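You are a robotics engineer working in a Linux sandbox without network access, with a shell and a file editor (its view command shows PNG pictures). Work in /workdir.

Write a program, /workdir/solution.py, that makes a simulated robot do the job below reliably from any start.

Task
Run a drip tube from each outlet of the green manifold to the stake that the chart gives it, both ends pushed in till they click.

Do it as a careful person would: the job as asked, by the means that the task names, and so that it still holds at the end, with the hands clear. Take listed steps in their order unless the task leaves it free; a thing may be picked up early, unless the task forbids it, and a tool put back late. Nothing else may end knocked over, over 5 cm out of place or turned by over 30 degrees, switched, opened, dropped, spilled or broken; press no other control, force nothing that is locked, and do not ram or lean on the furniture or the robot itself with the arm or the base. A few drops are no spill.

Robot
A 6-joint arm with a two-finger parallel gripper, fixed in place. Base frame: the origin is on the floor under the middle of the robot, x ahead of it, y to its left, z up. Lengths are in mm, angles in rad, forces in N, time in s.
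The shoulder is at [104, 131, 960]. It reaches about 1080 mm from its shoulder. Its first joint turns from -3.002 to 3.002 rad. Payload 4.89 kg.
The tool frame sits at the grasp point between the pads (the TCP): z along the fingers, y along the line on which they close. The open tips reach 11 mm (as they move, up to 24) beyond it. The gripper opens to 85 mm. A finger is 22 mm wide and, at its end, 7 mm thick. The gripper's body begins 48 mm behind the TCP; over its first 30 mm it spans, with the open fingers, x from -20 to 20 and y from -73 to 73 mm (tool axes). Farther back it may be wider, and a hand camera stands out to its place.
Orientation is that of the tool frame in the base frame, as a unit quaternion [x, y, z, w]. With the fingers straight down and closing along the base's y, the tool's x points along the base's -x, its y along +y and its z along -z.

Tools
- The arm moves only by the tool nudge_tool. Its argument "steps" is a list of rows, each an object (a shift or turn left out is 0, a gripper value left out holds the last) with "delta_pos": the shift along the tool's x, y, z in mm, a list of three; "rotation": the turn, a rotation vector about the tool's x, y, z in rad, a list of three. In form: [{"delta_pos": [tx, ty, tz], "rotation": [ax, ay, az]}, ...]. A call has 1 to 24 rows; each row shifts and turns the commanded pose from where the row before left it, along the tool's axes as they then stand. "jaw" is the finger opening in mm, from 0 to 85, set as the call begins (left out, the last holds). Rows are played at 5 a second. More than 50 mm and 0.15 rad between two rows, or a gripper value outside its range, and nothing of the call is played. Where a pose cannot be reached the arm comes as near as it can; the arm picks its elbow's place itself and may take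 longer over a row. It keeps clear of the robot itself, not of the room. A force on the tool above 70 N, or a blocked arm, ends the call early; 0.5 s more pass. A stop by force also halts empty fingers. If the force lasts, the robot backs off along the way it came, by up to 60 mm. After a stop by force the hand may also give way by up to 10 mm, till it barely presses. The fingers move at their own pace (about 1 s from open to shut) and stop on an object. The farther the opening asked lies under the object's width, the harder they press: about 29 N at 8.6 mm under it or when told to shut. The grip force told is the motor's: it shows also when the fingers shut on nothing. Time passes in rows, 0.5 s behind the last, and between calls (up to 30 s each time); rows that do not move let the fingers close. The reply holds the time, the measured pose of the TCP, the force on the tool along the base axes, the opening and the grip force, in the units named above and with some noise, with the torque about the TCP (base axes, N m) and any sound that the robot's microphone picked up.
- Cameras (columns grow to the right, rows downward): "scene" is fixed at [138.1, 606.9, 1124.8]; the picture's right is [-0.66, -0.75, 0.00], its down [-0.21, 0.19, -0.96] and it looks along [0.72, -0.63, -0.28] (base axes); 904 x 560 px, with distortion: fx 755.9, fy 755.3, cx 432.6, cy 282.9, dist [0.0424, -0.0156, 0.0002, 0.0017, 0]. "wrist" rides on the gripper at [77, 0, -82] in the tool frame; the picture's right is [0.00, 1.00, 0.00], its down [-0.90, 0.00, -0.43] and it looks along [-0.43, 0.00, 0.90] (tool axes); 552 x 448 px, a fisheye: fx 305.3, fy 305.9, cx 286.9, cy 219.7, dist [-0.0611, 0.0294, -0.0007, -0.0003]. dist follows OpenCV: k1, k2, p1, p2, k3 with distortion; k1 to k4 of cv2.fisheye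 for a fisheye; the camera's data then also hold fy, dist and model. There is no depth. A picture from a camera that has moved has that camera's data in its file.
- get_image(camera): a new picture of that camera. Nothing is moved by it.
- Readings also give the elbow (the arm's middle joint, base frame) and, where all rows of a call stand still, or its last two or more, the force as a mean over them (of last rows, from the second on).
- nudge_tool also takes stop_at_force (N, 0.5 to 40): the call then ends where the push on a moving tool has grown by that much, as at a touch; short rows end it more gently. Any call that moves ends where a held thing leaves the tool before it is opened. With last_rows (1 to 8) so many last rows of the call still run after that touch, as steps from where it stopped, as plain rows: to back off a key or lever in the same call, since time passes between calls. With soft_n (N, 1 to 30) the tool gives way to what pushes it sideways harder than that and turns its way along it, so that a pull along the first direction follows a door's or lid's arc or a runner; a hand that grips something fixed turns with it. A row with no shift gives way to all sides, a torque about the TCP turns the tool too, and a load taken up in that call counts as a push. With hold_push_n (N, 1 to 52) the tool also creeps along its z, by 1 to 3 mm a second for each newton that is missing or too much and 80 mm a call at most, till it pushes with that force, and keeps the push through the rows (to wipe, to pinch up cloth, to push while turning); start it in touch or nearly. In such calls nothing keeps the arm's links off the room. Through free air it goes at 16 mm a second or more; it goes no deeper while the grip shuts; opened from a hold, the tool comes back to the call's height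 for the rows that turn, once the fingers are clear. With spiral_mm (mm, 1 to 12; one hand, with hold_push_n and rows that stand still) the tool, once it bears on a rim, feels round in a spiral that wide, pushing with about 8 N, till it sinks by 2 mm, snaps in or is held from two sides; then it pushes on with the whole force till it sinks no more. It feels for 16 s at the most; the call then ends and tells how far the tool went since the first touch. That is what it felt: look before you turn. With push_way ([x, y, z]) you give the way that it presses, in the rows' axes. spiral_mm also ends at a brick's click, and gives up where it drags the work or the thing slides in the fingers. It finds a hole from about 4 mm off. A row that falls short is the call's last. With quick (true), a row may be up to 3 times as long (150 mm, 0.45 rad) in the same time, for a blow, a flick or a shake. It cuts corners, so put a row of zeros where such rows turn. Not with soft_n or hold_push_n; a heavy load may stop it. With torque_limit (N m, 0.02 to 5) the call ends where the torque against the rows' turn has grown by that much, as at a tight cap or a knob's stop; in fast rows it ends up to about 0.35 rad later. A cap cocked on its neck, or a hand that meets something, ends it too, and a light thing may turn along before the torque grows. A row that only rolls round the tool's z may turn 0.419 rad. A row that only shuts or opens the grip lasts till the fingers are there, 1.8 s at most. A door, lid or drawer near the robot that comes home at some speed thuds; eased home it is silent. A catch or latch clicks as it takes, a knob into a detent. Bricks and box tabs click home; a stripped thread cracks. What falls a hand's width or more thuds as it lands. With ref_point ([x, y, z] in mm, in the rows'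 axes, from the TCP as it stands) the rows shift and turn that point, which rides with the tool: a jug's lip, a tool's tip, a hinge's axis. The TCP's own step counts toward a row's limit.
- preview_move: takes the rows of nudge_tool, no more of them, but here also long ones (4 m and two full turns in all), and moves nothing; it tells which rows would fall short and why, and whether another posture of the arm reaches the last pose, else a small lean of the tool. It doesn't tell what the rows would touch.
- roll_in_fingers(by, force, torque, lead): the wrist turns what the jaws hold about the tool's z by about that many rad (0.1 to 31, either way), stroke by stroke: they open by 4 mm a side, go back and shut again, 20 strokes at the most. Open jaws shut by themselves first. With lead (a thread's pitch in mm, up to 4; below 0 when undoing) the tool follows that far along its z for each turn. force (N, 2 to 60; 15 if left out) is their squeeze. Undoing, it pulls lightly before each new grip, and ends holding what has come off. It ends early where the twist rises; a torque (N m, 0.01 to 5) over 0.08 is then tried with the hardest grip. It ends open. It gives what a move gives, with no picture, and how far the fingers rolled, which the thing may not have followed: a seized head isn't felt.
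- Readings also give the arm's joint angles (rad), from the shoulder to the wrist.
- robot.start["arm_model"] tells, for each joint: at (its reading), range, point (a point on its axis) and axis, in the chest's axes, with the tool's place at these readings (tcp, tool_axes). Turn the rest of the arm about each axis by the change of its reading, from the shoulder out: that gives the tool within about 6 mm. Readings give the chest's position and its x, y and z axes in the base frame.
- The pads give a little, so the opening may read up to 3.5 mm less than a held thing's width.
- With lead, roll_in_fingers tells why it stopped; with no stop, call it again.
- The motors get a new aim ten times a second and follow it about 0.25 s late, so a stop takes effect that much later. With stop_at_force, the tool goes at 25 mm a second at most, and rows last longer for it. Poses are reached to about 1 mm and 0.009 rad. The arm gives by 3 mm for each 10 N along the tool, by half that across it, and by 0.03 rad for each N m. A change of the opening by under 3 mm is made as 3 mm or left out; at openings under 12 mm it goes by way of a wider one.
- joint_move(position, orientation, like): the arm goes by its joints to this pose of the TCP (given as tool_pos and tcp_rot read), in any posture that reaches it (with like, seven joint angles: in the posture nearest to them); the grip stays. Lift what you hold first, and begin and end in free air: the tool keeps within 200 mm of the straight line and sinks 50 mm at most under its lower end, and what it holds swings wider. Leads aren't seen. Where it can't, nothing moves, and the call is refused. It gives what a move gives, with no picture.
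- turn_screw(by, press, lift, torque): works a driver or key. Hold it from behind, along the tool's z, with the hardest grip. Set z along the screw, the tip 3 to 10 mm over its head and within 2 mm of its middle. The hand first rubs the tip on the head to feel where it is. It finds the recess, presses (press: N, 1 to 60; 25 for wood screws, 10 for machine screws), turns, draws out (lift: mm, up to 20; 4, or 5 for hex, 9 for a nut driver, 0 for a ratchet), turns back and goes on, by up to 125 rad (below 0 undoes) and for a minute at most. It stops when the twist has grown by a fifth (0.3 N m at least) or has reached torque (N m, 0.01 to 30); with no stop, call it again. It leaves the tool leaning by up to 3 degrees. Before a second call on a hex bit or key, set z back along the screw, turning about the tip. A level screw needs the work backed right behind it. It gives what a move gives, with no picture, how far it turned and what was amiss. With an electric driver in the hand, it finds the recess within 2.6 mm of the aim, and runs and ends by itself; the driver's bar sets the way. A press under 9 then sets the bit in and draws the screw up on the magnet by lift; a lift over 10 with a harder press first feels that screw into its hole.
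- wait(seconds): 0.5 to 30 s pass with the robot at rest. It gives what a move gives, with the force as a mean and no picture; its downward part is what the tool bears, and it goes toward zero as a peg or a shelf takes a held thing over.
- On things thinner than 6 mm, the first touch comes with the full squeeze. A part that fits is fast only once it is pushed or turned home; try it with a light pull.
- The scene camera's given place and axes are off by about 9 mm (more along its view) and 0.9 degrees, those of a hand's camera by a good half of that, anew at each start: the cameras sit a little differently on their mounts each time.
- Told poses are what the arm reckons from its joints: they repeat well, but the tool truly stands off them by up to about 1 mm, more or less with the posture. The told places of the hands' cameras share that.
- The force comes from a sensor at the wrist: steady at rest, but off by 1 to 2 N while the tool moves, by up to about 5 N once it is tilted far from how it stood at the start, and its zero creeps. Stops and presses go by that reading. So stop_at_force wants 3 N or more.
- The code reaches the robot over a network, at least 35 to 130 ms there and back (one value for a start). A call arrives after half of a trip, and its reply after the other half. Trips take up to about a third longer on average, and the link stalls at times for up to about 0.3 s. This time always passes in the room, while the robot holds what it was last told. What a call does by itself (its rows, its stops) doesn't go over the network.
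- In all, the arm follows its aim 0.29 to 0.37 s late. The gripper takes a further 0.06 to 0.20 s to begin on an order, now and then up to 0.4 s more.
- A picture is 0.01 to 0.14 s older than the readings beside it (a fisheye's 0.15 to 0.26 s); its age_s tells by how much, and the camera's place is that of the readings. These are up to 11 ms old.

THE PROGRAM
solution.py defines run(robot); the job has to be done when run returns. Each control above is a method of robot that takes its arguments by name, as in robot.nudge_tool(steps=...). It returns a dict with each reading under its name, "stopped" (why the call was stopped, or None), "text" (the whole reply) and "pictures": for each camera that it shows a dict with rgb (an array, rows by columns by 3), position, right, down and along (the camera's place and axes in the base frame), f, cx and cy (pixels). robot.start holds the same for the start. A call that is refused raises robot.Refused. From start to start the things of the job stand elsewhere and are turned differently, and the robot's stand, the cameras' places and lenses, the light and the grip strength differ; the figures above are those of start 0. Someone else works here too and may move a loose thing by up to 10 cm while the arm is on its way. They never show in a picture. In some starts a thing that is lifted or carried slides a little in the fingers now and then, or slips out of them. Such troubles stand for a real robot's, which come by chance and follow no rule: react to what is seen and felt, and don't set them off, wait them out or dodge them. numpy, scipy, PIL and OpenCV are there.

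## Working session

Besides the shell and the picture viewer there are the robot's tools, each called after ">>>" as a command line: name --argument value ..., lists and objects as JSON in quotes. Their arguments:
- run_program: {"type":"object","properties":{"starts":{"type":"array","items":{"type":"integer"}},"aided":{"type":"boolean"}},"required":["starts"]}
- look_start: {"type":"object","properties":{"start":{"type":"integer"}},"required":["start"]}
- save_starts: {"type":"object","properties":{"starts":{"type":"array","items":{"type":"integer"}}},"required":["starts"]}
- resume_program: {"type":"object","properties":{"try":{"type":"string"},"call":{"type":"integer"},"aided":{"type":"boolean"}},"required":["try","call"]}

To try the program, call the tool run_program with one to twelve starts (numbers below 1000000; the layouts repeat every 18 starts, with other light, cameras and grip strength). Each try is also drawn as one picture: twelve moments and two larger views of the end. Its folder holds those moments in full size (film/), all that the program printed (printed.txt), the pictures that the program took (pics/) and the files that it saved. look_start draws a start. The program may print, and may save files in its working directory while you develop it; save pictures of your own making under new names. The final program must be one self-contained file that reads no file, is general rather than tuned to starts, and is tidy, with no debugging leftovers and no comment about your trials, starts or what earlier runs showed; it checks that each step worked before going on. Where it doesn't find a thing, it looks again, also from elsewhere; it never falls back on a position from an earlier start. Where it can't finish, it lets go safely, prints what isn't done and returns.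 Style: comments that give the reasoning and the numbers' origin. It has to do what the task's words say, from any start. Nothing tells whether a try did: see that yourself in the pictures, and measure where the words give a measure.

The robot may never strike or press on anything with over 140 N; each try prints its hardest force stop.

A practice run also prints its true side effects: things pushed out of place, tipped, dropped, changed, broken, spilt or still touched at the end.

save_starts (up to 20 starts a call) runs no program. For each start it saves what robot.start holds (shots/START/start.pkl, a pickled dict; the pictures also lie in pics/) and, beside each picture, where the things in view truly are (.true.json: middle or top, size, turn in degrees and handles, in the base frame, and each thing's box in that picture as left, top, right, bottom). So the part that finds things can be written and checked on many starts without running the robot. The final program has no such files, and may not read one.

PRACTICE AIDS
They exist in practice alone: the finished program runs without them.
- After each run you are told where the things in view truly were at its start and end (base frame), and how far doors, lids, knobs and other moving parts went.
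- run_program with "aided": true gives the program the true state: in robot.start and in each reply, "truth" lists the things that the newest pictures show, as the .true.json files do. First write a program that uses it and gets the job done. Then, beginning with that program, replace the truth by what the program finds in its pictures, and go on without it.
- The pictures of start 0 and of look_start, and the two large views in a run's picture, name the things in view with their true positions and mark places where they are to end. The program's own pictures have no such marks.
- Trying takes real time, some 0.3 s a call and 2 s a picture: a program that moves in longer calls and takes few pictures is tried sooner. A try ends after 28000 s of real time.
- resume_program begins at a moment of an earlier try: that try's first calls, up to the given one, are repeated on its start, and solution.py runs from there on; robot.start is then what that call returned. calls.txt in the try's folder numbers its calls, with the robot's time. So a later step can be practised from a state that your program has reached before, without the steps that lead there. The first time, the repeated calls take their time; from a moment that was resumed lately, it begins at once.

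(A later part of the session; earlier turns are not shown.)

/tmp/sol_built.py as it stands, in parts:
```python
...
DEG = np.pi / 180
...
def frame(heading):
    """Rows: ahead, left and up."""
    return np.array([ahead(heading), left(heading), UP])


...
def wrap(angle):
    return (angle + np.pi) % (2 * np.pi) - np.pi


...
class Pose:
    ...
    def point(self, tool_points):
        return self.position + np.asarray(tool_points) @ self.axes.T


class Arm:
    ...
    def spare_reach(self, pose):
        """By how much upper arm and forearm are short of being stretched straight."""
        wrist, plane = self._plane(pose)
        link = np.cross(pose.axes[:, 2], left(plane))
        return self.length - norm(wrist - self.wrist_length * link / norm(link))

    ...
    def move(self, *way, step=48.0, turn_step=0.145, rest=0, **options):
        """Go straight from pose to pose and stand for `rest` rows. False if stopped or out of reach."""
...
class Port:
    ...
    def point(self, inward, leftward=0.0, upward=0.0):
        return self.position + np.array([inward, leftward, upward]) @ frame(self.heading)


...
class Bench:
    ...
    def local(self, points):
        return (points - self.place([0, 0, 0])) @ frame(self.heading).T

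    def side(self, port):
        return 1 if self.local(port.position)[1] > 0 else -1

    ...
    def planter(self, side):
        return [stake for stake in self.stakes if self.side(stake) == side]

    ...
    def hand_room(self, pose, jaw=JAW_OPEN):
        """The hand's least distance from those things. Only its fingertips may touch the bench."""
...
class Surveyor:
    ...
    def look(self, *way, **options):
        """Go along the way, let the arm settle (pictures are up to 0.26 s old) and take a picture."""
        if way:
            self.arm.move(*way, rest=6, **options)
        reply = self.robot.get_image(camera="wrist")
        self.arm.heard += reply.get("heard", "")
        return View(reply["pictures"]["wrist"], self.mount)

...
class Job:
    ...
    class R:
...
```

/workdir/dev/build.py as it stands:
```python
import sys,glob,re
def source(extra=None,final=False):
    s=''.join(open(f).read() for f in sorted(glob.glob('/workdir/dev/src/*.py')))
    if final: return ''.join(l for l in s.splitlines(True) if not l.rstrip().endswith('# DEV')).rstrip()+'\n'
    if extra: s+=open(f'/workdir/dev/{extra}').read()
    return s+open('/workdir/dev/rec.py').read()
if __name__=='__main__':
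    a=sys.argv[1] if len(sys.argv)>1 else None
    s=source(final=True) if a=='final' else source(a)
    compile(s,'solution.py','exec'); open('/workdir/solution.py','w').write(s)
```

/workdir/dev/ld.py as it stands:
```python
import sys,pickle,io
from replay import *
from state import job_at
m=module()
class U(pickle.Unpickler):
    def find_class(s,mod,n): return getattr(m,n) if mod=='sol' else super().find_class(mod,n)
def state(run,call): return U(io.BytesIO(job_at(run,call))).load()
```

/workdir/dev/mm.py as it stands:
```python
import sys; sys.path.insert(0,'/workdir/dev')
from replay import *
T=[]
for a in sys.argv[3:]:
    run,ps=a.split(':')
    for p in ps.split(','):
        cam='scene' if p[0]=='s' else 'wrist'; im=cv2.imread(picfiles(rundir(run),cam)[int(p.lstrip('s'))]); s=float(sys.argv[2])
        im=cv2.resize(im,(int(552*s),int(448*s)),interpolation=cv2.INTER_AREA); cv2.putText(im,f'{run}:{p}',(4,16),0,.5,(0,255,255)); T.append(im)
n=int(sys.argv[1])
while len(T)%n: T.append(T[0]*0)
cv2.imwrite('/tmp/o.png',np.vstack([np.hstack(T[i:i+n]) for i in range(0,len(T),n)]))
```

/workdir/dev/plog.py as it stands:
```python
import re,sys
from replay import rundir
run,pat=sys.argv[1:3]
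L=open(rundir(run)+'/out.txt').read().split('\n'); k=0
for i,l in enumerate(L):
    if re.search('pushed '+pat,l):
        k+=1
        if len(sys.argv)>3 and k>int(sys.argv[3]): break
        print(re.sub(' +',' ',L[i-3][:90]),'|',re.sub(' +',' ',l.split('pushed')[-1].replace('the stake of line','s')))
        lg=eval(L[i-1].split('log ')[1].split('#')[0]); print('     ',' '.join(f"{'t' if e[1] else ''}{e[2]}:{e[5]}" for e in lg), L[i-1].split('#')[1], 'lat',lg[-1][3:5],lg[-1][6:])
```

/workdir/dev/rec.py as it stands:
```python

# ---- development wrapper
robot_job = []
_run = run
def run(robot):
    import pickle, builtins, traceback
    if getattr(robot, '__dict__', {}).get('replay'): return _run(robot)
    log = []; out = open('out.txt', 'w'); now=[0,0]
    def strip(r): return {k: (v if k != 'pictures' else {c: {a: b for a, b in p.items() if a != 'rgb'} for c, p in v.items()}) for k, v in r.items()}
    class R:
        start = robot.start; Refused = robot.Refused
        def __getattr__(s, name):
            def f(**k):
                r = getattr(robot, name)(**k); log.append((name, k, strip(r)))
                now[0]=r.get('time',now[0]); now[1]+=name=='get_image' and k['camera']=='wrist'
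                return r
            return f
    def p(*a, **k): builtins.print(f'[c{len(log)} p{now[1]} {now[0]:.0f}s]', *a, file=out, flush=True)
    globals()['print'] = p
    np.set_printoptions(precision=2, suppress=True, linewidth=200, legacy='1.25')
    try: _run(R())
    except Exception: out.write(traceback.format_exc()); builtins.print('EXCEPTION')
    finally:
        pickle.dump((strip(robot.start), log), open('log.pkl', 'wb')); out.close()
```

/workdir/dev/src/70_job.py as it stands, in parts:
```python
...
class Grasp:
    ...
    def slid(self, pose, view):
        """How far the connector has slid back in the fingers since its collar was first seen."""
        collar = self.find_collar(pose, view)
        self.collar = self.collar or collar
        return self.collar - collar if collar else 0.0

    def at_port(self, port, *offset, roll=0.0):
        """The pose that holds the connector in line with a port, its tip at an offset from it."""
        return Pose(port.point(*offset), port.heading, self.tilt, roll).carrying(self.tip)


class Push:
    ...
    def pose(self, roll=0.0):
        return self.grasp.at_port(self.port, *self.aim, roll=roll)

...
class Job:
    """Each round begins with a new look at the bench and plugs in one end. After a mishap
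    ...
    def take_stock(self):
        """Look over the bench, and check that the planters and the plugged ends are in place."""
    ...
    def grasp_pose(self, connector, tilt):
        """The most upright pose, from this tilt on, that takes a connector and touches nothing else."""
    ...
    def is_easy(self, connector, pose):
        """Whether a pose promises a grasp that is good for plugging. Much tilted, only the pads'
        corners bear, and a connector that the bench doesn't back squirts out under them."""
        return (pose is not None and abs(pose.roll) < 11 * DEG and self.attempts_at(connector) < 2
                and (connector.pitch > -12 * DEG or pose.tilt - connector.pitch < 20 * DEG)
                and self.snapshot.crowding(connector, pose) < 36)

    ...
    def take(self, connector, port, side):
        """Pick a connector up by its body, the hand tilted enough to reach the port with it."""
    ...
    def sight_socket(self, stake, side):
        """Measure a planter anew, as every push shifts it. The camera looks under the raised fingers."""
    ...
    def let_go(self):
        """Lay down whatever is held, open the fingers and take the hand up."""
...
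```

```bash
cd /workdir/dev && for r in 39_18 39_19 39_2 39_23 39_47; do echo == $r; python3 plog.py $r 'the stake' 2>&1 | sed -E 's/^\[c[0-9]+ p[0-9]+ [0-9]+s\] planter \[.*\] [-0-9.]+ \| +//; s/ slid.*//; s/ +-?[0-9]+ [0-9]+ lat.*//' | awk 'NR%2{printf "%s",$0;next}{n=split($0,a," "); s=""; for(i=(n>11?n-10:1);i<=n;i++) s=s" "a[i]; print s}'; done
```

```text
== 39_18
s 4 snap 12.8 t6.0:-0.1 t6.3:-0.3 t6.9:0.1 t7.3:-0.3 t7.8:2.9 t8.6:3.1 8.6:8.0 8.6:8.9 8.9:10.8 12.0:6.7 12.8:6.9
s 1 snap 13.1 t6.4:-1.0 t7.0:-0.4 t7.5:2.7 t8.0:5.5 8.1:6.9 8.5:9.4 8.7:10.7 9.2:12.6 9.3:13.4 12.7:7.0 13.1:7.7
s 2 14.1 t8.2:7.6 t8.4:7.8 t8.7:9.8 t8.8:7.0 t9.2:7.2 9.3:11.7 9.3:13.6 10.4:15.0 11.1:14.7 12.0:14.4 t14.1:7.6
s 3 snap 12.3 t5.8:-0.2 t6.8:0.2 t7.0:2.6 t7.3:4.1 7.3:6.1 7.6:9.5 7.8:9.9 8.2:12.3 8.6:13.8 11.7:6.9 12.3:7.0
s 5 snap 12.2 t7.0:3.4 7.0:8.3 7.0:10.2 7.0:15.2 7.0:17.7 7.2:18.7 7.5:20.5 8.6:21.2 10.6:16.9 12.2:17.8 12.2:17.0
s 6 snap 11.9 t5.8:-2.3 t6.1:-0.2 t6.7:0.1 t7.1:3.0 t7.1:3.4 7.2:6.1 7.2:8.0 7.7:9.4 8.4:11.7 11.7:7.2 11.9:7.0
== 39_19
s 4 snap 12.3 t6.4:0.4 t6.9:0.1 t7.6:3.4 7.8:4.2 7.8:8.4 8.1:10.2 8.5:11.3 9.2:13.7 9.4:13.8 12.3:7.9 12.3:7.7
s 1 14.0 8.8:21.0 11.0:19.4 11.7:20.3 t13.1:15.1 t13.5:14.0 t13.7:14.5 t13.8:13.6 t13.7:10.6 t13.7:10.7 t13.9:10.3 t14.0:10.4
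s 2 14.4 t6.0:8.7 t6.3:9.1 t6.5:9.1 t8.2:6.3 t8.6:6.5 t8.8:9.8 8.9:12.9 9.1:14.9 9.7:15.2 13.8:5.5 t14.4:1.2
s 3 14.2 t7.6:5.1 t8.0:6.0 t8.6:7.4 t8.9:8.5 8.9:11.7 9.1:15.9 9.7:15.0 10.4:16.5 11.4:16.9 12.0:15.4 t14.2:8.5
s 5 8.1 2.3:2.3 3.4:3.7 t4.2:3.5 t4.1:1.9 t4.5:4.1 t4.9:4.1 t6.2:-0.7 t6.5:0.8 t7.1:-0.0 t7.9:0.4 t8.1:3.5
s 6 snap 13.5 t6.3:0.1 t6.9:0.6 t7.4:3.6 7.4:5.8 7.5:7.7 8.1:9.6 8.4:10.7 9.1:12.0 11.9:7.3 t13.5:3.9 13.5:8.0
== 39_2
s 4 snap 14.7 t7.7:0.1 t7.8:-0.4 t8.6:0.1 t9.0:3.2 9.0:3.1 9.4:7.6 10.2:9.7 11.0:9.5 11.9:10.0 t14.5:-0.1 14.7:5.7
s 1 14.3 t7.4:8.1 t7.6:4.4 t8.0:7.7 t8.1:8.3 t8.4:8.1 t8.8:11.7 8.8:11.7 8.9:14.3 10.0:14.5 13.7:7.4 t14.3:4.1
s 2 16.3 t6.4:3.2 t6.9:3.4 6.9:4.7 8.1:6.2 8.6:6.0 9.7:6.0 10.2:6.7 11.5:6.5 t12.6:3.7 t13.1:0.2 t16.3:1.0
s 3 14.0 t13.9:3.6 t13.7:3.4 t13.7:3.5 t13.8:3.7 t14.0:4.0 t13.9:3.1 t13.9:3.6 t13.9:4.6 t13.7:3.1 t14.0:3.2 t14.0:4.4
s 5 6.9 1.5:2.3 2.1:4.4 t2.8:-0.9 t3.3:-0.5 t3.8:0.5 t4.7:4.1 t5.4:0.4 t6.0:4.2 t6.4:4.0 t6.6:4.7 t6.9:5.1
s 6 14.1 t5.5:-0.0 t6.2:-0.2 t7.1:0.4 t7.6:-0.0 t7.9:4.2 7.9:7.4 8.0:10.1 8.2:11.0 8.9:11.1 10.1:10.9 14.1:3.4
== 39_23
s 4 snap 14.7 t6.3:0.4 t7.0:3.5 7.0:4.7 7.2:8.5 8.2:8.9 9.3:8.3 10.3:9.1 11.4:8.3 12.2:7.4 t14.5:-0.6 14.7:7.5
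s 1 snap 10.7 t3.6:-0.1 t4.4:0.4 t5.4:0.4 t6.0:1.0 t6.2:0.3 t6.9:4.2 6.9:8.5 7.0:8.5 8.5:6.1 9.9:6.0 10.7:5.9
s 2 14.7 t5.9:4.1 t6.3:3.1 t6.9:3.5 6.8:8.1 7.4:8.1 8.3:9.8 9.1:9.6 9.7:9.5 10.3:9.9 13.1:5.3 t14.7:0.9
s 3 14.4 t6.7:4.9 t7.0:5.1 7.0:8.6 7.1:10.9 7.9:14.0 8.4:12.8 9.5:12.3 10.8:12.5 12.1:12.6 t12.9:9.4 t14.4:5.1
s 5 8.1 1.1:0.0 1.1:0.0 2.5:0.2 2.8:1.8 3.7:2.3 4.5:3.0 t5.9:-0.5 t6.8:-0.3 t7.4:0.4 t7.8:-0.0 t8.1:3.1
s 6 15.5 t6.7:0.5 t7.4:4.0 7.5:5.8 7.4:8.8 8.1:11.4 8.7:11.3 9.7:11.9 10.3:12.5 11.4:12.8 11.8:13.8 t15.5:3.9
== 39_47
s 4 14.2 t6.2:8.7 t6.6:8.8 t8.2:6.1 t10.2:1.1 10.2:5.6 10.2:8.0 10.3:9.5 10.2:11.9 10.9:13.6 12.0:14.1 t14.2:5.6
s 1 6.9 t3.4:3.9 t3.6:2.4 t4.1:4.6 t4.2:4.8 t4.4:6.3 t4.5:6.4 t4.7:4.9 t6.0:0.9 t6.5:2.8 t6.5:4.0 t6.9:5.9
s 2 15.7 t6.5:4.0 t6.9:3.9 6.8:5.5 6.9:9.4 6.9:12.2 8.1:13.2 8.4:13.3 9.9:13.8 10.4:13.8 11.7:13.9 t15.7:0.2
s 3 snap 12.6 t5.4:0.0 t6.0:0.4 t6.5:0.5 t7.0:3.9 7.0:6.0 7.3:8.5 7.4:10.6 7.8:12.3 8.5:14.7 11.2:7.7 12.6:9.2
s 5 snap 12.1 t5.3:0.3 t6.1:1.0 t6.5:2.0 t7.0:3.0 t7.3:3.9 7.3:6.3 7.3:8.8 8.0:11.7 8.3:13.3 11.4:7.3 12.1:7.3
s 6 14.3 6.8:5.5 7.0:8.3 7.1:12.2 7.5:14.4 7.7:14.7 9.3:14.3 10.3:14.7 11.1:14.6 11.2:15.5 12.9:14.0 t14.3:10.9
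```

```bash
cd /workdir/dev && grep -n -E "squeeze|felt|Setback" ../runs/038_start23/out.txt | cut -c1-200 | sed -n 9,18p; cat calls.py
```

```text
132:[c781 p173 1893s] squeeze the stake of line 2 [-26.87   3.86   0.  ] -2.2 0.93 lean 21
133:[c789 p173 1908s]   felt 6.700000000000001 [-1.14  2.21 -0.32]
134:[c792 p174 1917s]   squeezed 50.1 63.7 snap [-5.2   1.57 -2.29]
135:[c799 p176 1930s] squeeze the stake of line 3 [-28.49   0.66   0.  ] 0.8 0.97 lean -8
136:[c806 p176 1943s]   felt 6.000000000000001 [ 1.48 -2.07 -0.56]
137:[c809 p177 1946s]   squeezed 53.1 0.6  [-0.4  -4.05 -2.99]
138:[c812 p178 1954s]   squeezed 52.8 0.0  [-0.   -0.35 -0.55]
139:[c815 p179 1963s]   squeezed 52.8 0.1  [-0.19 -0.76 -0.72]
140:[c818 p180 1971s]   squeezed 52.8 0.1  [-0.07 -0.55 -0.09]
141:[c821 p181 1979s]   squeezed 52.8 0.0  [-0.47 -0.28 -0.45]
from ld import *
import re
run=sys.argv[1]; R=Replay(run); L=open(R.dir+'/out.txt').read().split('\n')
c0=int(re.match(r'\[c(\d+)',[l for l in L if '] map' in l][0])[1]); b=state(run,c0)['job']['bench']
for i in range(int(sys.argv[2]),int(sys.argv[3])):
    n,k,r=R.log[i]
    if n!='nudge_tool': continue
    q=m.Pose.read(r); st=r['stopped']
    extra=[x for x in r['text'].split('\n') if not re.match(r'(time|tool_pos|tcp_rot|contact_force|wrist_torque|opening|grip_force|joint angles|elbow|chest|mean force)',x)]
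    print(i+1,len(k['steps']),k.get('jaw',''),k.get('stop_at_force',''),b.local(q.position).round(),round(m.wrap(q.heading-b.heading)/m.DEG),round(q.tilt/m.DEG),round(q.roll/m.DEG),np.round(r['contact_force']),r['opening'],np.round(r['joint angles'],1) if len(sys.argv)>4 else '',' '.join(extra)[:int(sys.argv[4]) if len(sys.argv)>4 else 60])
```

```bash
cd /workdir/dev && python3 calls.py 38_23 799 812 330; python3 mm.py 3 1.0 38_23:175,176,177,178,174,175
```

```text
800 19  4 [ -24. -184.  122.] 91 0 -8 [-0. -0. -0.] 61.5 [-0.3  0.8  0.   1.2  2.1  1.5 -1.8] joints allow a turn about the tool's z of: [4.887, -1.222]
801 4   [ -24. -186.  121.] 91 0 -8 [ 0. -0. -0.] 61.5 [-0.3  0.8  0.   1.2  2.1  1.5 -1.8] joints allow a turn about the tool's z of: [4.887, -1.222]
802 4   [ -25. -188.  122.] 91 0 -8 [ 0.  0. -0.] 61.5 [-0.3  0.8  0.   1.2  2.1  1.5 -1.8] joints allow a turn about the tool's z of: [4.887, -1.222]
803 4   [ -25. -188.  120.] 91 0 -8 [ 0.  0. -0.] 61.5 [-0.3  0.8  0.   1.2  2.1  1.5 -1.8] joints allow a turn about the tool's z of: [4.887, -1.222]
804 4   [ -25. -189.  121.] 91 0 -8 [1. 1. 0.] 61.5 [-0.3  0.8  0.   1.2  2.1  1.5 -1.8] joints allow a turn about the tool's z of: [4.887, -1.222]
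805 4   [ -25. -189.  121.] 90 0 -8 [-1.  2.  0.] 61.5 [-0.3  0.8  0.   1.2  2.1  1.5 -1.8] joints allow a turn about the tool's z of: [4.887, -1.222]
806 4   [ -25. -190.  121.] 90 0 -8 [-1.  2.  0.] 62.1 [-0.3  0.8  0.   1.2  2.1  1.5 -1.8] joints allow a turn about the tool's z of: [4.887, -1.222]
808 2 50.2  [ -25. -190.  121.] 90 0 -8 [2. 2. 1.] 54.0 [-0.3  0.8  0.   1.2  2.1  1.5 -1.8] joints allow a turn about the tool's z of: [4.887, -1.222]
809 8 38.2  [ -24. -187.  122.] 90 1 -8 [ 1.  0. -0.] 53.1 [-0.3  0.8  0.   1.1  2.1  1.5 -1.8] joints allow a turn about the tool's z of: [4.887, -1.222] stops so far: 1, the hardest at 128 N stopped in row 1: the force on the tool passed its limit at 128 N (the readings are from after the stop); the commanded pose is now the measured one
811 24   [ -24. -186.  118.] 89 -15 -10 [-1.  1.  0.] 52.8 [-0.2  0.8  0.   1.2  2.2  1.8 -1.7] joints allow a turn about the tool's z of: [4.712, -1.222] stops so far: 1, the hardest at 128 N
812 10   [ -25. -189.  121.] 90 0 -8 [0. 0. 0.] 52.8 [-0.3  0.8  0.   1.2  2.1  1.5 -1.8] joints allow a turn about the tool's z of: [4.887, -1.222] stops so far: 1, the hardest at 128 N
```

View /tmp/o.png

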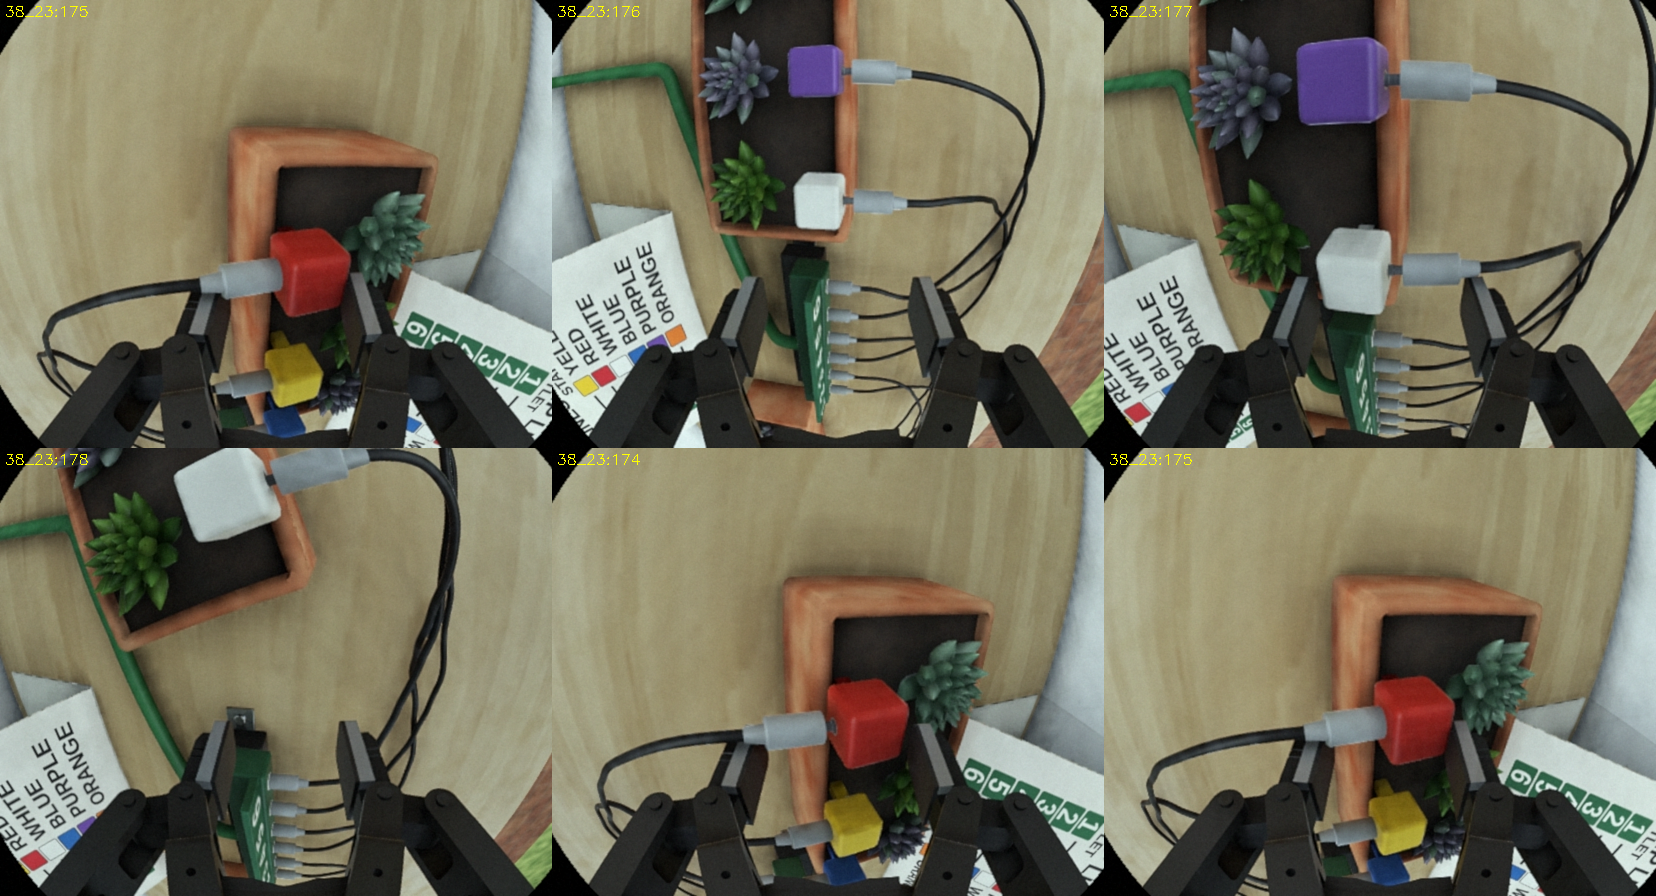

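```bash
cd /workdir/dev && cp -r src src_039 && cat > exp_twist.py <<'EOF'

def _rounds(self):
    arm=self.arm; b=self.bench
    L=sorted(b.planter(1),key=lambda s:-b.local(s.position)[1]); R=sorted(b.planter(-1),key=lambda s:-b.local(s.position)[1])
    plan=[(L[0],'F',0),(L[2],'Q',0),(L[1],'S',0),(R[0],'S',0),(R[2],'F',0),(R[1],'Q',1)]; fails=0
    while plan and fails<4:
        port,mode,loose=plan[0]; side=b.side(port)
        self.take_stock()
        cs=[c for c in self.snapshot.loose if self.is_easy(c,self.grasp_pose(c,10*DEG)) and c.match>.85 and abs(wrap(c.heading-b.heading+90*DEG))<45*DEG and b.local(c.position)[1]<-30]
        if not cs: break
        c=max(cs,key=lambda c:b.local(c.position)[0])
        try:
            self.take(c,port,side); self.sight_socket(port,side)
            g=self.grasp
            if loose:
                arm.move(g.at_port(port,-17,0,30),g.at_port(port,-8,0,-8),step=15); arm.move(g.at_port(port,13,0,-8),step=2); arm.move(g.at_port(port,-17,0,-8),g.at_port(port,-17,0,40),step=15)
                self.sight_socket(port,side)
        except Trouble as t: print(t); fails+=1; self.let_go(); continue
        plan.pop(0)
        axes=frame(port.heading); aim=np.zeros(3)
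        self.eyes.look(g.at_port(port,-17,0,30),g.at_port(port,-15),step=15); idle=arm.force; arm.heard=''
        arm.move(g.at_port(port,-3),step=4); st=dict(f=0,tip=0,c=False); out=[]
        rolls=[r for r in np.arange(-20,21,2)*DEG if r==0 or (arm.spare_reach(g.at_port(port,25,roll=r))>3 and self.bench.hand_room(g.at_port(port,8,roll=r))>3)]
        def go(d,tw=''):
            aim[0]+=d; P=g.at_port(port,*aim); kw=dict(step=.25); way=[P]
            at=lambda *rs:[g.at_port(port,*aim,roll=r) for r in rs]
            lo,hi=max(rolls[0],-.285),min(rolls[-1],.285)
            if tw=='S': way=at(rolls[0],0,rolls[-1],0); kw=dict(turn_step=.06)
            if tw=='F': way=at(lo,0,hi,0,lo,0,hi,0); kw=dict(turn_step=.145)
            if tw=='Q': way=at(lo,lo,0,hi,hi,0,lo,lo,0,hi,hi,0); kw=dict(turn_step=.4,quick=True)
            arm.move(*way,rest=3,**kw)
            st['tip']=(arm.pose.point(g.tip)-port.position)@axes[0]; F=axes@(idle-arm.force); st['f']=F[0]
            aim[1:]-=np.clip(.15*(F[1:]),-.5,.5)*(st['tip']>3)
            st['c']|='snap' in arm.heard
            out.append(f"{tw}{st['tip']:.1f}:{F[0]:.1f}"+('!' if 'snap' in arm.heard else '')); arm.heard=''
        while st['f']<(1.2 if loose else 2.5) and st['tip']<4.5: go(.8)
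        for k in range(16):
            if st['tip']>6.5: break
            go(np.clip(.3*(3.5+.5*k-st['f']),-.5,.7),mode)
        out.append('|')
        for k in range(18):
            if st['c'] or st['tip']>14.5: break
            go(np.clip(.3*(5+.7*k-st['f']),-.5,.7 if st['f']<3 else 1.0),mode)
        v=self.eyes.look(); print('X',round(b.local(port.position)[1]),'LOOSE'*loose,' '.join(out),'slid',g.slid(arm.pose,v))
        aim[0]-=.3*st['f']; arm.move(g.at_port(port,*aim)); self.grasp=None; port.plugged=True; self.attempts=[]; self.let_go()
Job.do_rounds=_rounds
EOF
python3 build.py exp_twist.py
```

```text
(no output)
```

>>> run_program --starts '[20,24,2,23,50,19,47,22]'

```text
start 20: the program ran to its end; ended at 1043 s after 457 calls; force stops 0; side effects: none; picture: runs/040_start20/film.png
truly, at the start (base frame, mm): drip tube middle [644.0, -141.0, 735.0]; tube connector middle [626.0, 87.0, 737.0], turned -172.0 degrees; tube connector middle [675.0, -370.0, 737.0], turned 3.0 degrees; drip tube middle [631.0, -57.0, 734.0]; tube connector middle [572.0, 162.0, 737.0], turned -168.0 degrees; tube connector middle [619.0, -283.0, 737.0], turned 143.0 degrees; drip tube middle [728.0, -147.0, 735.0]; tube connector middle [669.0, 72.0, 737.0], turned -141.0 degrees; tube connector middle [720.0, -372.0, 737.0], turned -14.0 degrees; drip tube middle [715.0, 21.0, 734.0]; tube connector middle [721.0, 252.0, 737.0], turned 33.0 degrees; tube connector middle [710.0, -210.0, 737.0], turned 80.0 degrees; drip tube middle [741.0, -35.0, 736.0]; tube connector middle [768.0, 193.0, 737.0], turned 172.0 degrees; tube connector middle [765.0, -259.0, 737.0], turned 16.0 degrees; drip tube middle [761.0, 50.0, 735.0]
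truly, at the end (base frame, mm): drip tube middle [691.0, -255.0, 761.0]; tube connector middle [653.0, -46.0, 737.0], turned -14.0 degrees; tube connector middle [829.0, -382.0, 832.0], turned 98.0 degrees; drip tube middle [661.0, -205.0, 736.0]; tube connector middle [590.0, 10.0, 737.0], turned -175.0 degrees; tube connector middle [781.0, -401.0, 737.0], turned 38.0 degrees; drip tube middle [638.0, 212.0, 755.0]; tube connector middle [837.0, 150.0, 832.0], turned 97.0 degrees; drip tube middle [670.0, 274.0, 771.0]; tube connector middle [836.0, 221.0, 833.0], turned -85.0 degrees; drip tube middle [710.0, -104.0, 764.0]; tube connector middle [723.0, 108.0, 737.0], turned -19.0 degrees; tube connector middle [822.0, -239.0, 832.0], turned 97.0 degrees; drip tube middle [723.0, 293.0, 780.0]; tube connector middle [829.0, 375.0, 739.0], turned -60.0 degrees; tube connector middle [834.0, 293.0, 833.0], turned 88.0 degrees

start 24: the program ran to its end; ended at 933 s after 378 calls; force stops 0; side effects: none; picture: runs/040_start24/film.png
truly, at the start (base frame, mm): drip tube middle [430.0, -355.0, 746.0]; tube connector middle [359.0, -145.0, 749.0], turned -149.0 degrees; tube connector middle [393.0, -568.0, 749.0], turned -36.0 degrees; drip tube middle [460.0, -358.0, 746.0]; tube connector middle [459.0, -128.0, 749.0], turned 63.0 degrees; tube connector middle [430.0, -586.0, 749.0], turned 66.0 degrees; drip tube middle [527.0, -433.0, 747.0]; tube connector middle [541.0, -205.0, 749.0], turned 37.0 degrees; tube connector middle [513.0, -645.0, 751.0], turned -35.0 degrees; drip tube middle [515.0, -235.0, 747.0]; tube connector middle [564.0, -11.0, 749.0], turned 168.0 degrees; tube connector middle [481.0, -461.0, 749.0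], turned -1.0 degrees; drip tube middle [523.0, -343.0, 747.0]; tube connector middle [517.0, -112.0, 749.0], turned 3.0 degrees; tube connector middle [550.0, -572.0, 749.0], turned -117.0 degrees; drip tube middle [578.0, -270.0, 746.0]
truly, at the end (base frame, mm): drip tube middle [482.0, -557.0, 746.0]; tube connector middle [396.0, -351.0, 749.0], turned 11.0 degrees; tube connector middle [635.0, -724.0, 749.0], turned -138.0 degrees; drip tube middle [453.0, -79.0, 792.0]; tube connector middle [477.0, 48.0, 750.0], turned -52.0 degrees; tube connector middle [616.0, -88.0, 845.0], turned 77.0 degrees; drip tube middle [539.0, -168.0, 750.0]; tube connector middle [599.0, 27.0, 749.0], turned -25.0 degrees; tube connector middle [620.0, -251.0, 751.0], turned -18.0 degrees; drip tube middle [515.0, -392.0, 772.0]; tube connector middle [465.0, -175.0, 749.0], turned 7.0 degrees; tube connector middle [628.0, -537.0, 844.0], turned 108.0 degrees; drip tube middle [489.0, -103.0, 796.0]; tube connector middle [544.0, -74.0, 750.0], turned 165.0 degrees; tube connector middle [610.0, -16.0, 845.0], turned 103.0 degrees; drip tube middle [537.0, -467.0, 750.0]

start 2: the program ran to its end; ended at 775 s after 332 calls; force stops 0; side effects: none; picture: runs/040_start2/film.png
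truly, at the start (base frame, mm): drip tube middle [643.0, -141.0, 735.0]; tube connector middle [624.0, 87.0, 737.0], turned -172.0 degrees; tube connector middle [675.0, -370.0, 737.0], turned 2.0 degrees; drip tube middle [631.0, -57.0, 734.0]; tube connector middle [574.0, 162.0, 737.0], turned -170.0 degrees; tube connector middle [619.0, -283.0, 737.0], turned 147.0 degrees; drip tube middle [729.0, -147.0, 735.0]; tube connector middle [668.0, 73.0, 737.0], turned -141.0 degrees; tube connector middle [738.0, -374.0, 737.0], turned -4.0 degrees; drip tube middle [715.0, 21.0, 734.0]; tube connector middle [721.0, 252.0, 737.0], turned 35.0 degrees; tube connector middle [710.0, -210.0, 737.0], turned 82.0 degrees; drip tube middle [741.0, -35.0, 736.0]; tube connector middle [768.0, 193.0, 737.0], turned 172.0 degrees; tube connector middle [761.0, -261.0, 737.0], turned 13.0 degrees; drip tube middle [761.0, 50.0, 735.0]
truly, at the end (base frame, mm): drip tube middle [634.0, 159.0, 759.0]; tube connector middle [485.0, 111.0, 614.0], turned -21.0 degrees; tube connector middle [837.0, 221.0, 832.0], turned 102.0 degrees; drip tube middle [596.0, -203.0, 748.0]; tube connector middle [462.0, -166.0, 583.0], turned -9.0 degrees; tube connector middle [797.0, -238.0, 832.0], turned 148.0 degrees; drip tube middle [732.0, 94.0, 774.0]; tube connector middle [673.0, 228.0, 737.0], turned 16.0 degrees; tube connector middle [837.0, 149.0, 832.0], turned 93.0 degrees; drip tube middle [708.0, 21.0, 734.0]; tube connector middle [681.0, 249.0, 737.0], turned 15.0 degrees; tube connector middle [707.0, -210.0, 737.0], turned 175.0 degrees; drip tube middle [723.0, 4.0, 739.0]; tube connector middle [765.0, 229.0, 737.0], turned -19.0 degrees; tube connector middle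 [722.0, -225.0, 737.0], turned -169.0 degrees; drip tube middle [726.0, 275.0, 780.0]

start 23: the program ran to its end; ended at 408 s after 183 calls; force stops 0; side effects: none; picture: runs/040_start23/film.png
truly, at the start (base frame, mm): drip tube middle [711.0, 41.0, 743.0]; tube connector middle [739.0, 269.0, 746.0], turned 150.0 degrees; tube connector middle [654.0, -182.0, 747.0], turned 145.0 degrees; drip tube middle [841.0, 226.0, 746.0]; tube connector middle [788.0, 451.0, 746.0], turned 14.0 degrees; tube connector middle [855.0, 5.0, 747.0], turned 165.0 degrees; drip tube middle [689.0, 33.0, 746.0]; tube connector middle [763.0, 234.0, 747.0], turned -67.0 degrees; tube connector middle [681.0, -189.0, 747.0], turned -145.0 degrees; drip tube middle [782.0, 121.0, 743.0]; tube connector middle [745.0, 341.0, 746.0], turned -166.0 degrees; tube connector middle [746.0, -104.0, 747.0], turned 27.0 degrees; drip tube middle [852.0, 54.0, 745.0]; tube connector middle [939.0, 264.0, 746.0], turned -29.0 degrees; tube connector middle [819.0, -171.0, 747.0], turned 178.0 degrees; drip tube middle [841.0, 112.0, 745.0]
truly, at the end (base frame, mm): drip tube middle [711.0, 41.0, 743.0]; tube connector middle [739.0, 269.0, 747.0], turned 6.0 degrees; tube connector middle [654.0, -183.0, 747.0], turned 147.0 degrees; drip tube middle [838.0, 226.0, 746.0]; tube connector middle [769.0, 445.0, 747.0], turned 24.0 degrees; tube connector middle [853.0, 5.0, 748.0], turned 168.0 degrees; drip tube middle [689.0, 33.0, 746.0]; tube connector middle [760.0, 236.0, 747.0], turned -66.0 degrees; tube connector middle [681.0, -190.0, 747.0], turned -143.0 degrees; drip tube middle [819.0, 256.0, 778.0]; tube connector middle [747.0, 419.0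, 747.0], turned 21.0 degrees; tube connector middle [952.0, 258.0, 842.0], turned 85.0 degrees; drip tube middle [769.0, 323.0, 752.0]; tube connector middle [943.0, 422.0, 747.0], turned 136.0 degrees; tube connector middle [593.0, 392.0, 735.0], turned -118.0 degrees; drip tube middle [814.0, 265.0, 746.0]

start 50: the program ran to its end; ended at 857 s after 360 calls; force stops 0; side effects: none; picture: runs/040_start50/film.png
truly, at the start (base frame, mm): drip tube middle [675.0, -57.0, 734.0]; tube connector middle [669.0, 167.0, 737.0], turned 17.0 degrees; tube connector middle [612.0, -276.0, 737.0], turned 157.0 degrees; drip tube middle [733.0, -8.0, 734.0]; tube connector middle [741.0, 223.0, 737.0], turned 18.0 degrees; tube connector middle [700.0, -236.0, 737.0], turned 163.0 degrees; drip tube middle [745.0, -221.0, 735.0]; tube connector middle [761.0, 9.0, 737.0], turned -40.0 degrees; tube connector middle [728.0, -452.0, 737.0], turned 172.0 degrees; drip tube middle [782.0, -58.0, 735.0]; tube connector middle [808.0, 171.0, 737.0], turned 167.0 degrees; tube connector middle [777.0, -288.0, 737.0], turned 2.0 degrees; drip tube middle [757.0, -122.0, 734.0]; tube connector middle [825.0, 97.0, 737.0], turned 144.0 degrees; tube connector middle [703.0, -343.0, 737.0], turned 166.0 degrees; drip tube middle [838.0, -70.0, 734.0]
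truly, at the end (base frame, mm): drip tube middle [724.0, -221.0, 735.0]; tube connector middle [634.0, -9.0, 737.0], turned 21.0 degrees; tube connector middle [841.0, -417.0, 737.0], turned -146.0 degrees; drip tube middle [730.0, -290.0, 766.0]; tube connector middle [701.0, -74.0, 737.0], turned -6.0 degrees; tube connector middle [856.0, -439.0, 832.0], turned -172.0 degrees; drip tube middle [779.0, 133.0, 779.0]; tube connector middle [821.0, 265.0, 738.0], turned -32.0 degrees; tube connector middle [902.0, 154.0, 833.0], turned -89.0 degrees; drip tube middle [782.0, 144.0, 766.0]; tube connector middle [841.0, 310.0, 737.0], turned -43.0 degrees; tube connector middle [907.0, 82.0, 832.0], turned 96.0 degrees; drip tube middle [780.0, -143.0, 765.0]; tube connector middle [806.0, 71.0, 737.0], turned -20.0 degrees; tube connector middle [875.0, -296.0, 832.0], turned -149.0 degrees; drip tube middle [841.0, 188.0, 769.0]

start 19: the program ran to its end; ended at 957 s after 388 calls; force stops 0; side effects: none; picture: runs/040_start19/film.png
truly, at the start (base frame, mm): drip tube middle [589.0, 97.0, 735.0]; tube connector middle [649.0, 301.0, 739.0], turned -38.0 degrees; tube connector middle [648.0, -115.0, 739.0], turned -146.0 degrees; drip tube middle [782.0, 197.0, 735.0]; tube connector middle [701.0, 413.0, 738.0], turned 99.0 degrees; tube connector middle [862.0, -20.0, 738.0], turned -176.0 degrees; drip tube middle [709.0, 58.0, 735.0]; tube connector middle [668.0, 283.0, 738.0], turned 0.0 degrees; tube connector middle [736.0, -169.0, 738.0], turned -168.0 degrees; drip tube middle [764.0, 89.0, 735.0]; tube connector middle [710.0, 312.0, 738.0], turned 47.0 degrees; tube connector middle [781.0, -140.0, 738.0], turned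 103.0 degrees; drip tube middle [796.0, -19.0, 735.0]; tube connector middle [778.0, 212.0, 744.0], turned 81.0 degrees; tube connector middle [814.0, -249.0, 738.0], turned 77.0 degrees; drip tube middle [783.0, 65.0, 741.0]
truly, at the end (base frame, mm): drip tube middle [730.0, -74.0, 770.0]; tube connector middle [634.0, 122.0, 739.0], turned 14.0 degrees; tube connector middle [897.0, -187.0, 833.0], turned -103.0 degrees; drip tube middle [673.0, 415.0, 735.0]; tube connector middle [861.0, 327.0, 739.0], turned -98.0 degrees; drip tube middle [755.0, -124.0, 776.0]; tube connector middle [669.0, 78.0, 739.0], turned -1.0 degrees; tube connector middle [908.0, -258.0, 834.0], turned -95.0 degrees; drip tube middle [733.0, -52.0, 763.0]; tube connector middle [691.0, 136.0, 739.0], turned -14.0 degrees; tube connector middle [896.0, -115.0, 834.0], turned -90.0 degrees; drip tube middle [793.0, 241.0, 793.0]; tube connector middle [765.0, 329.0, 740.0], turned -4.0 degrees; tube connector middle [879.0, 349.0, 834.0], turned -88.0 degrees; drip tube middle [753.0, 215.0, 772.0]; tube connector middle [731.0, 334.0, 739.0], turned -31.0 degrees

start 47: the program ran to its end; ended at 498 s after 213 calls; force stops 0; side effects: none; picture: runs/040_start47/film.png
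truly, at the start (base frame, mm): drip tube middle [661.0, 103.0, 736.0]; tube connector middle [620.0, 329.0, 739.0], turned -169.0 degrees; tube connector middle [655.0, -126.0, 739.0], turned 1.0 degrees; drip tube middle [699.0, 98.0, 736.0]; tube connector middle [719.0, 327.0, 739.0], turned 8.0 degrees; tube connector middle [678.0, -131.0, 739.0], turned 26.0 degrees; drip tube middle [729.0, -48.0, 736.0]; tube connector middle [731.0, 181.0, 739.0], turned -10.0 degrees; tube connector middle [768.0, -274.0, 739.0], turned -168.0 degrees; drip tube middle [770.0, 102.0, 738.0]; tube connector middle [818.0, 325.0, 740.0], turned -112.0 degrees; tube connector middle [738.0, -121.0, 739.0], turned 20.0 degrees; drip tube middle [828.0, 38.0, 736.0]; tube connector middle [805.0, 268.0, 739.0], turned 49.0 degrees; tube connector middle [855.0, -191.0, 739.0], turned 115.0 degrees; drip tube middle [830.0, 153.0, 737.0]
truly, at the end (base frame, mm): drip tube middle [661.0, 103.0, 736.0]; tube connector middle [620.0, 329.0, 739.0], turned -169.0 degrees; tube connector middle [655.0, -126.0, 739.0], turned 1.0 degrees; drip tube middle [698.0, 98.0, 736.0]; tube connector middle [718.0, 327.0, 739.0], turned -4.0 degrees; tube connector middle [678.0, -131.0, 739.0], turned 104.0 degrees; drip tube middle [730.0, 244.0, 782.0]; tube connector middle [731.0, 378.0, 741.0], turned -16.0 degrees; tube connector middle [857.0, 276.0, 835.0], turned -88.0 degrees; drip tube middle [779.0, 260.0, 794.0]; tube connector middle [793.0, 337.0, 740.0], turned -157.0 degrees; tube connector middle [853.0, 348.0, 835.0], turned 91.0 degrees; drip tube middle [827.0, 38.0, 736.0]; tube connector middle [804.0, 268.0, 739.0], turned 5.0 degrees; tube connector middle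 [855.0, -191.0, 739.0], turned 175.0 degrees; drip tube middle [801.0, 386.0, 774.0]

start 22: the program ran to its end; ended at 751 s after 340 calls; force stops 0; side effects: none; picture: runs/040_start22/film.png
truly, at the start (base frame, mm): drip tube middle [721.0, -14.0, 738.0]; tube connector middle [688.0, 211.0, 740.0], turned -155.0 degrees; tube connector middle [676.0, -230.0, 740.0], turned -29.0 degrees; drip tube middle [707.0, 91.0, 736.0]; tube connector middle [730.0, 321.0, 740.0], turned 124.0 degrees; tube connector middle [681.0, -138.0, 740.0], turned 154.0 degrees; drip tube middle [778.0, -48.0, 737.0]; tube connector middle [753.0, 180.0, 740.0], turned 13.0 degrees; tube connector middle [783.0, -275.0, 740.0], turned -161.0 degrees; drip tube middle [906.0, 91.0, 736.0]; tube connector middle [907.0, 322.0, 740.0], turned 154.0 degrees; tube connector middle [913.0, -140.0, 740.0], turned 12.0 degrees; drip tube middle [835.0, -32.0, 738.0]; tube connector middle [887.0, 190.0, 740.0], turned -29.0 degrees; tube connector middle [849.0, -256.0, 740.0], turned -167.0 degrees; drip tube middle [837.0, 140.0, 737.0]
truly, at the end (base frame, mm): drip tube middle [743.0, -55.0, 768.0]; tube connector middle [679.0, 141.0, 740.0], turned -3.0 degrees; tube connector middle [911.0, -152.0, 835.0], turned 93.0 degrees; drip tube middle [765.0, -165.0, 770.0]; tube connector middle [699.0, 44.0, 740.0], turned 7.0 degrees; tube connector middle [909.0, -297.0, 835.0], turned -101.0 degrees; drip tube middle [753.0, 287.0, 764.0]; tube connector middle [651.0, 458.0, 740.0], turned 8.0 degrees; tube connector middle [933.0, 237.0, 835.0], turned -103.0 degrees; drip tube middle [906.0, 91.0, 736.0]; tube connector middle [908.0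, 322.0, 740.0], turned 95.0 degrees; tube connector middle [913.0, -139.0, 740.0], turned 39.0 degrees; drip tube middle [804.0, 316.0, 798.0]; tube connector middle [886.0, 299.0, 745.0], turned 127.0 degrees; tube connector middle [937.0, 382.0, 835.0], turned 81.0 degrees; drip tube middle [836.0, 288.0, 777.0]
```

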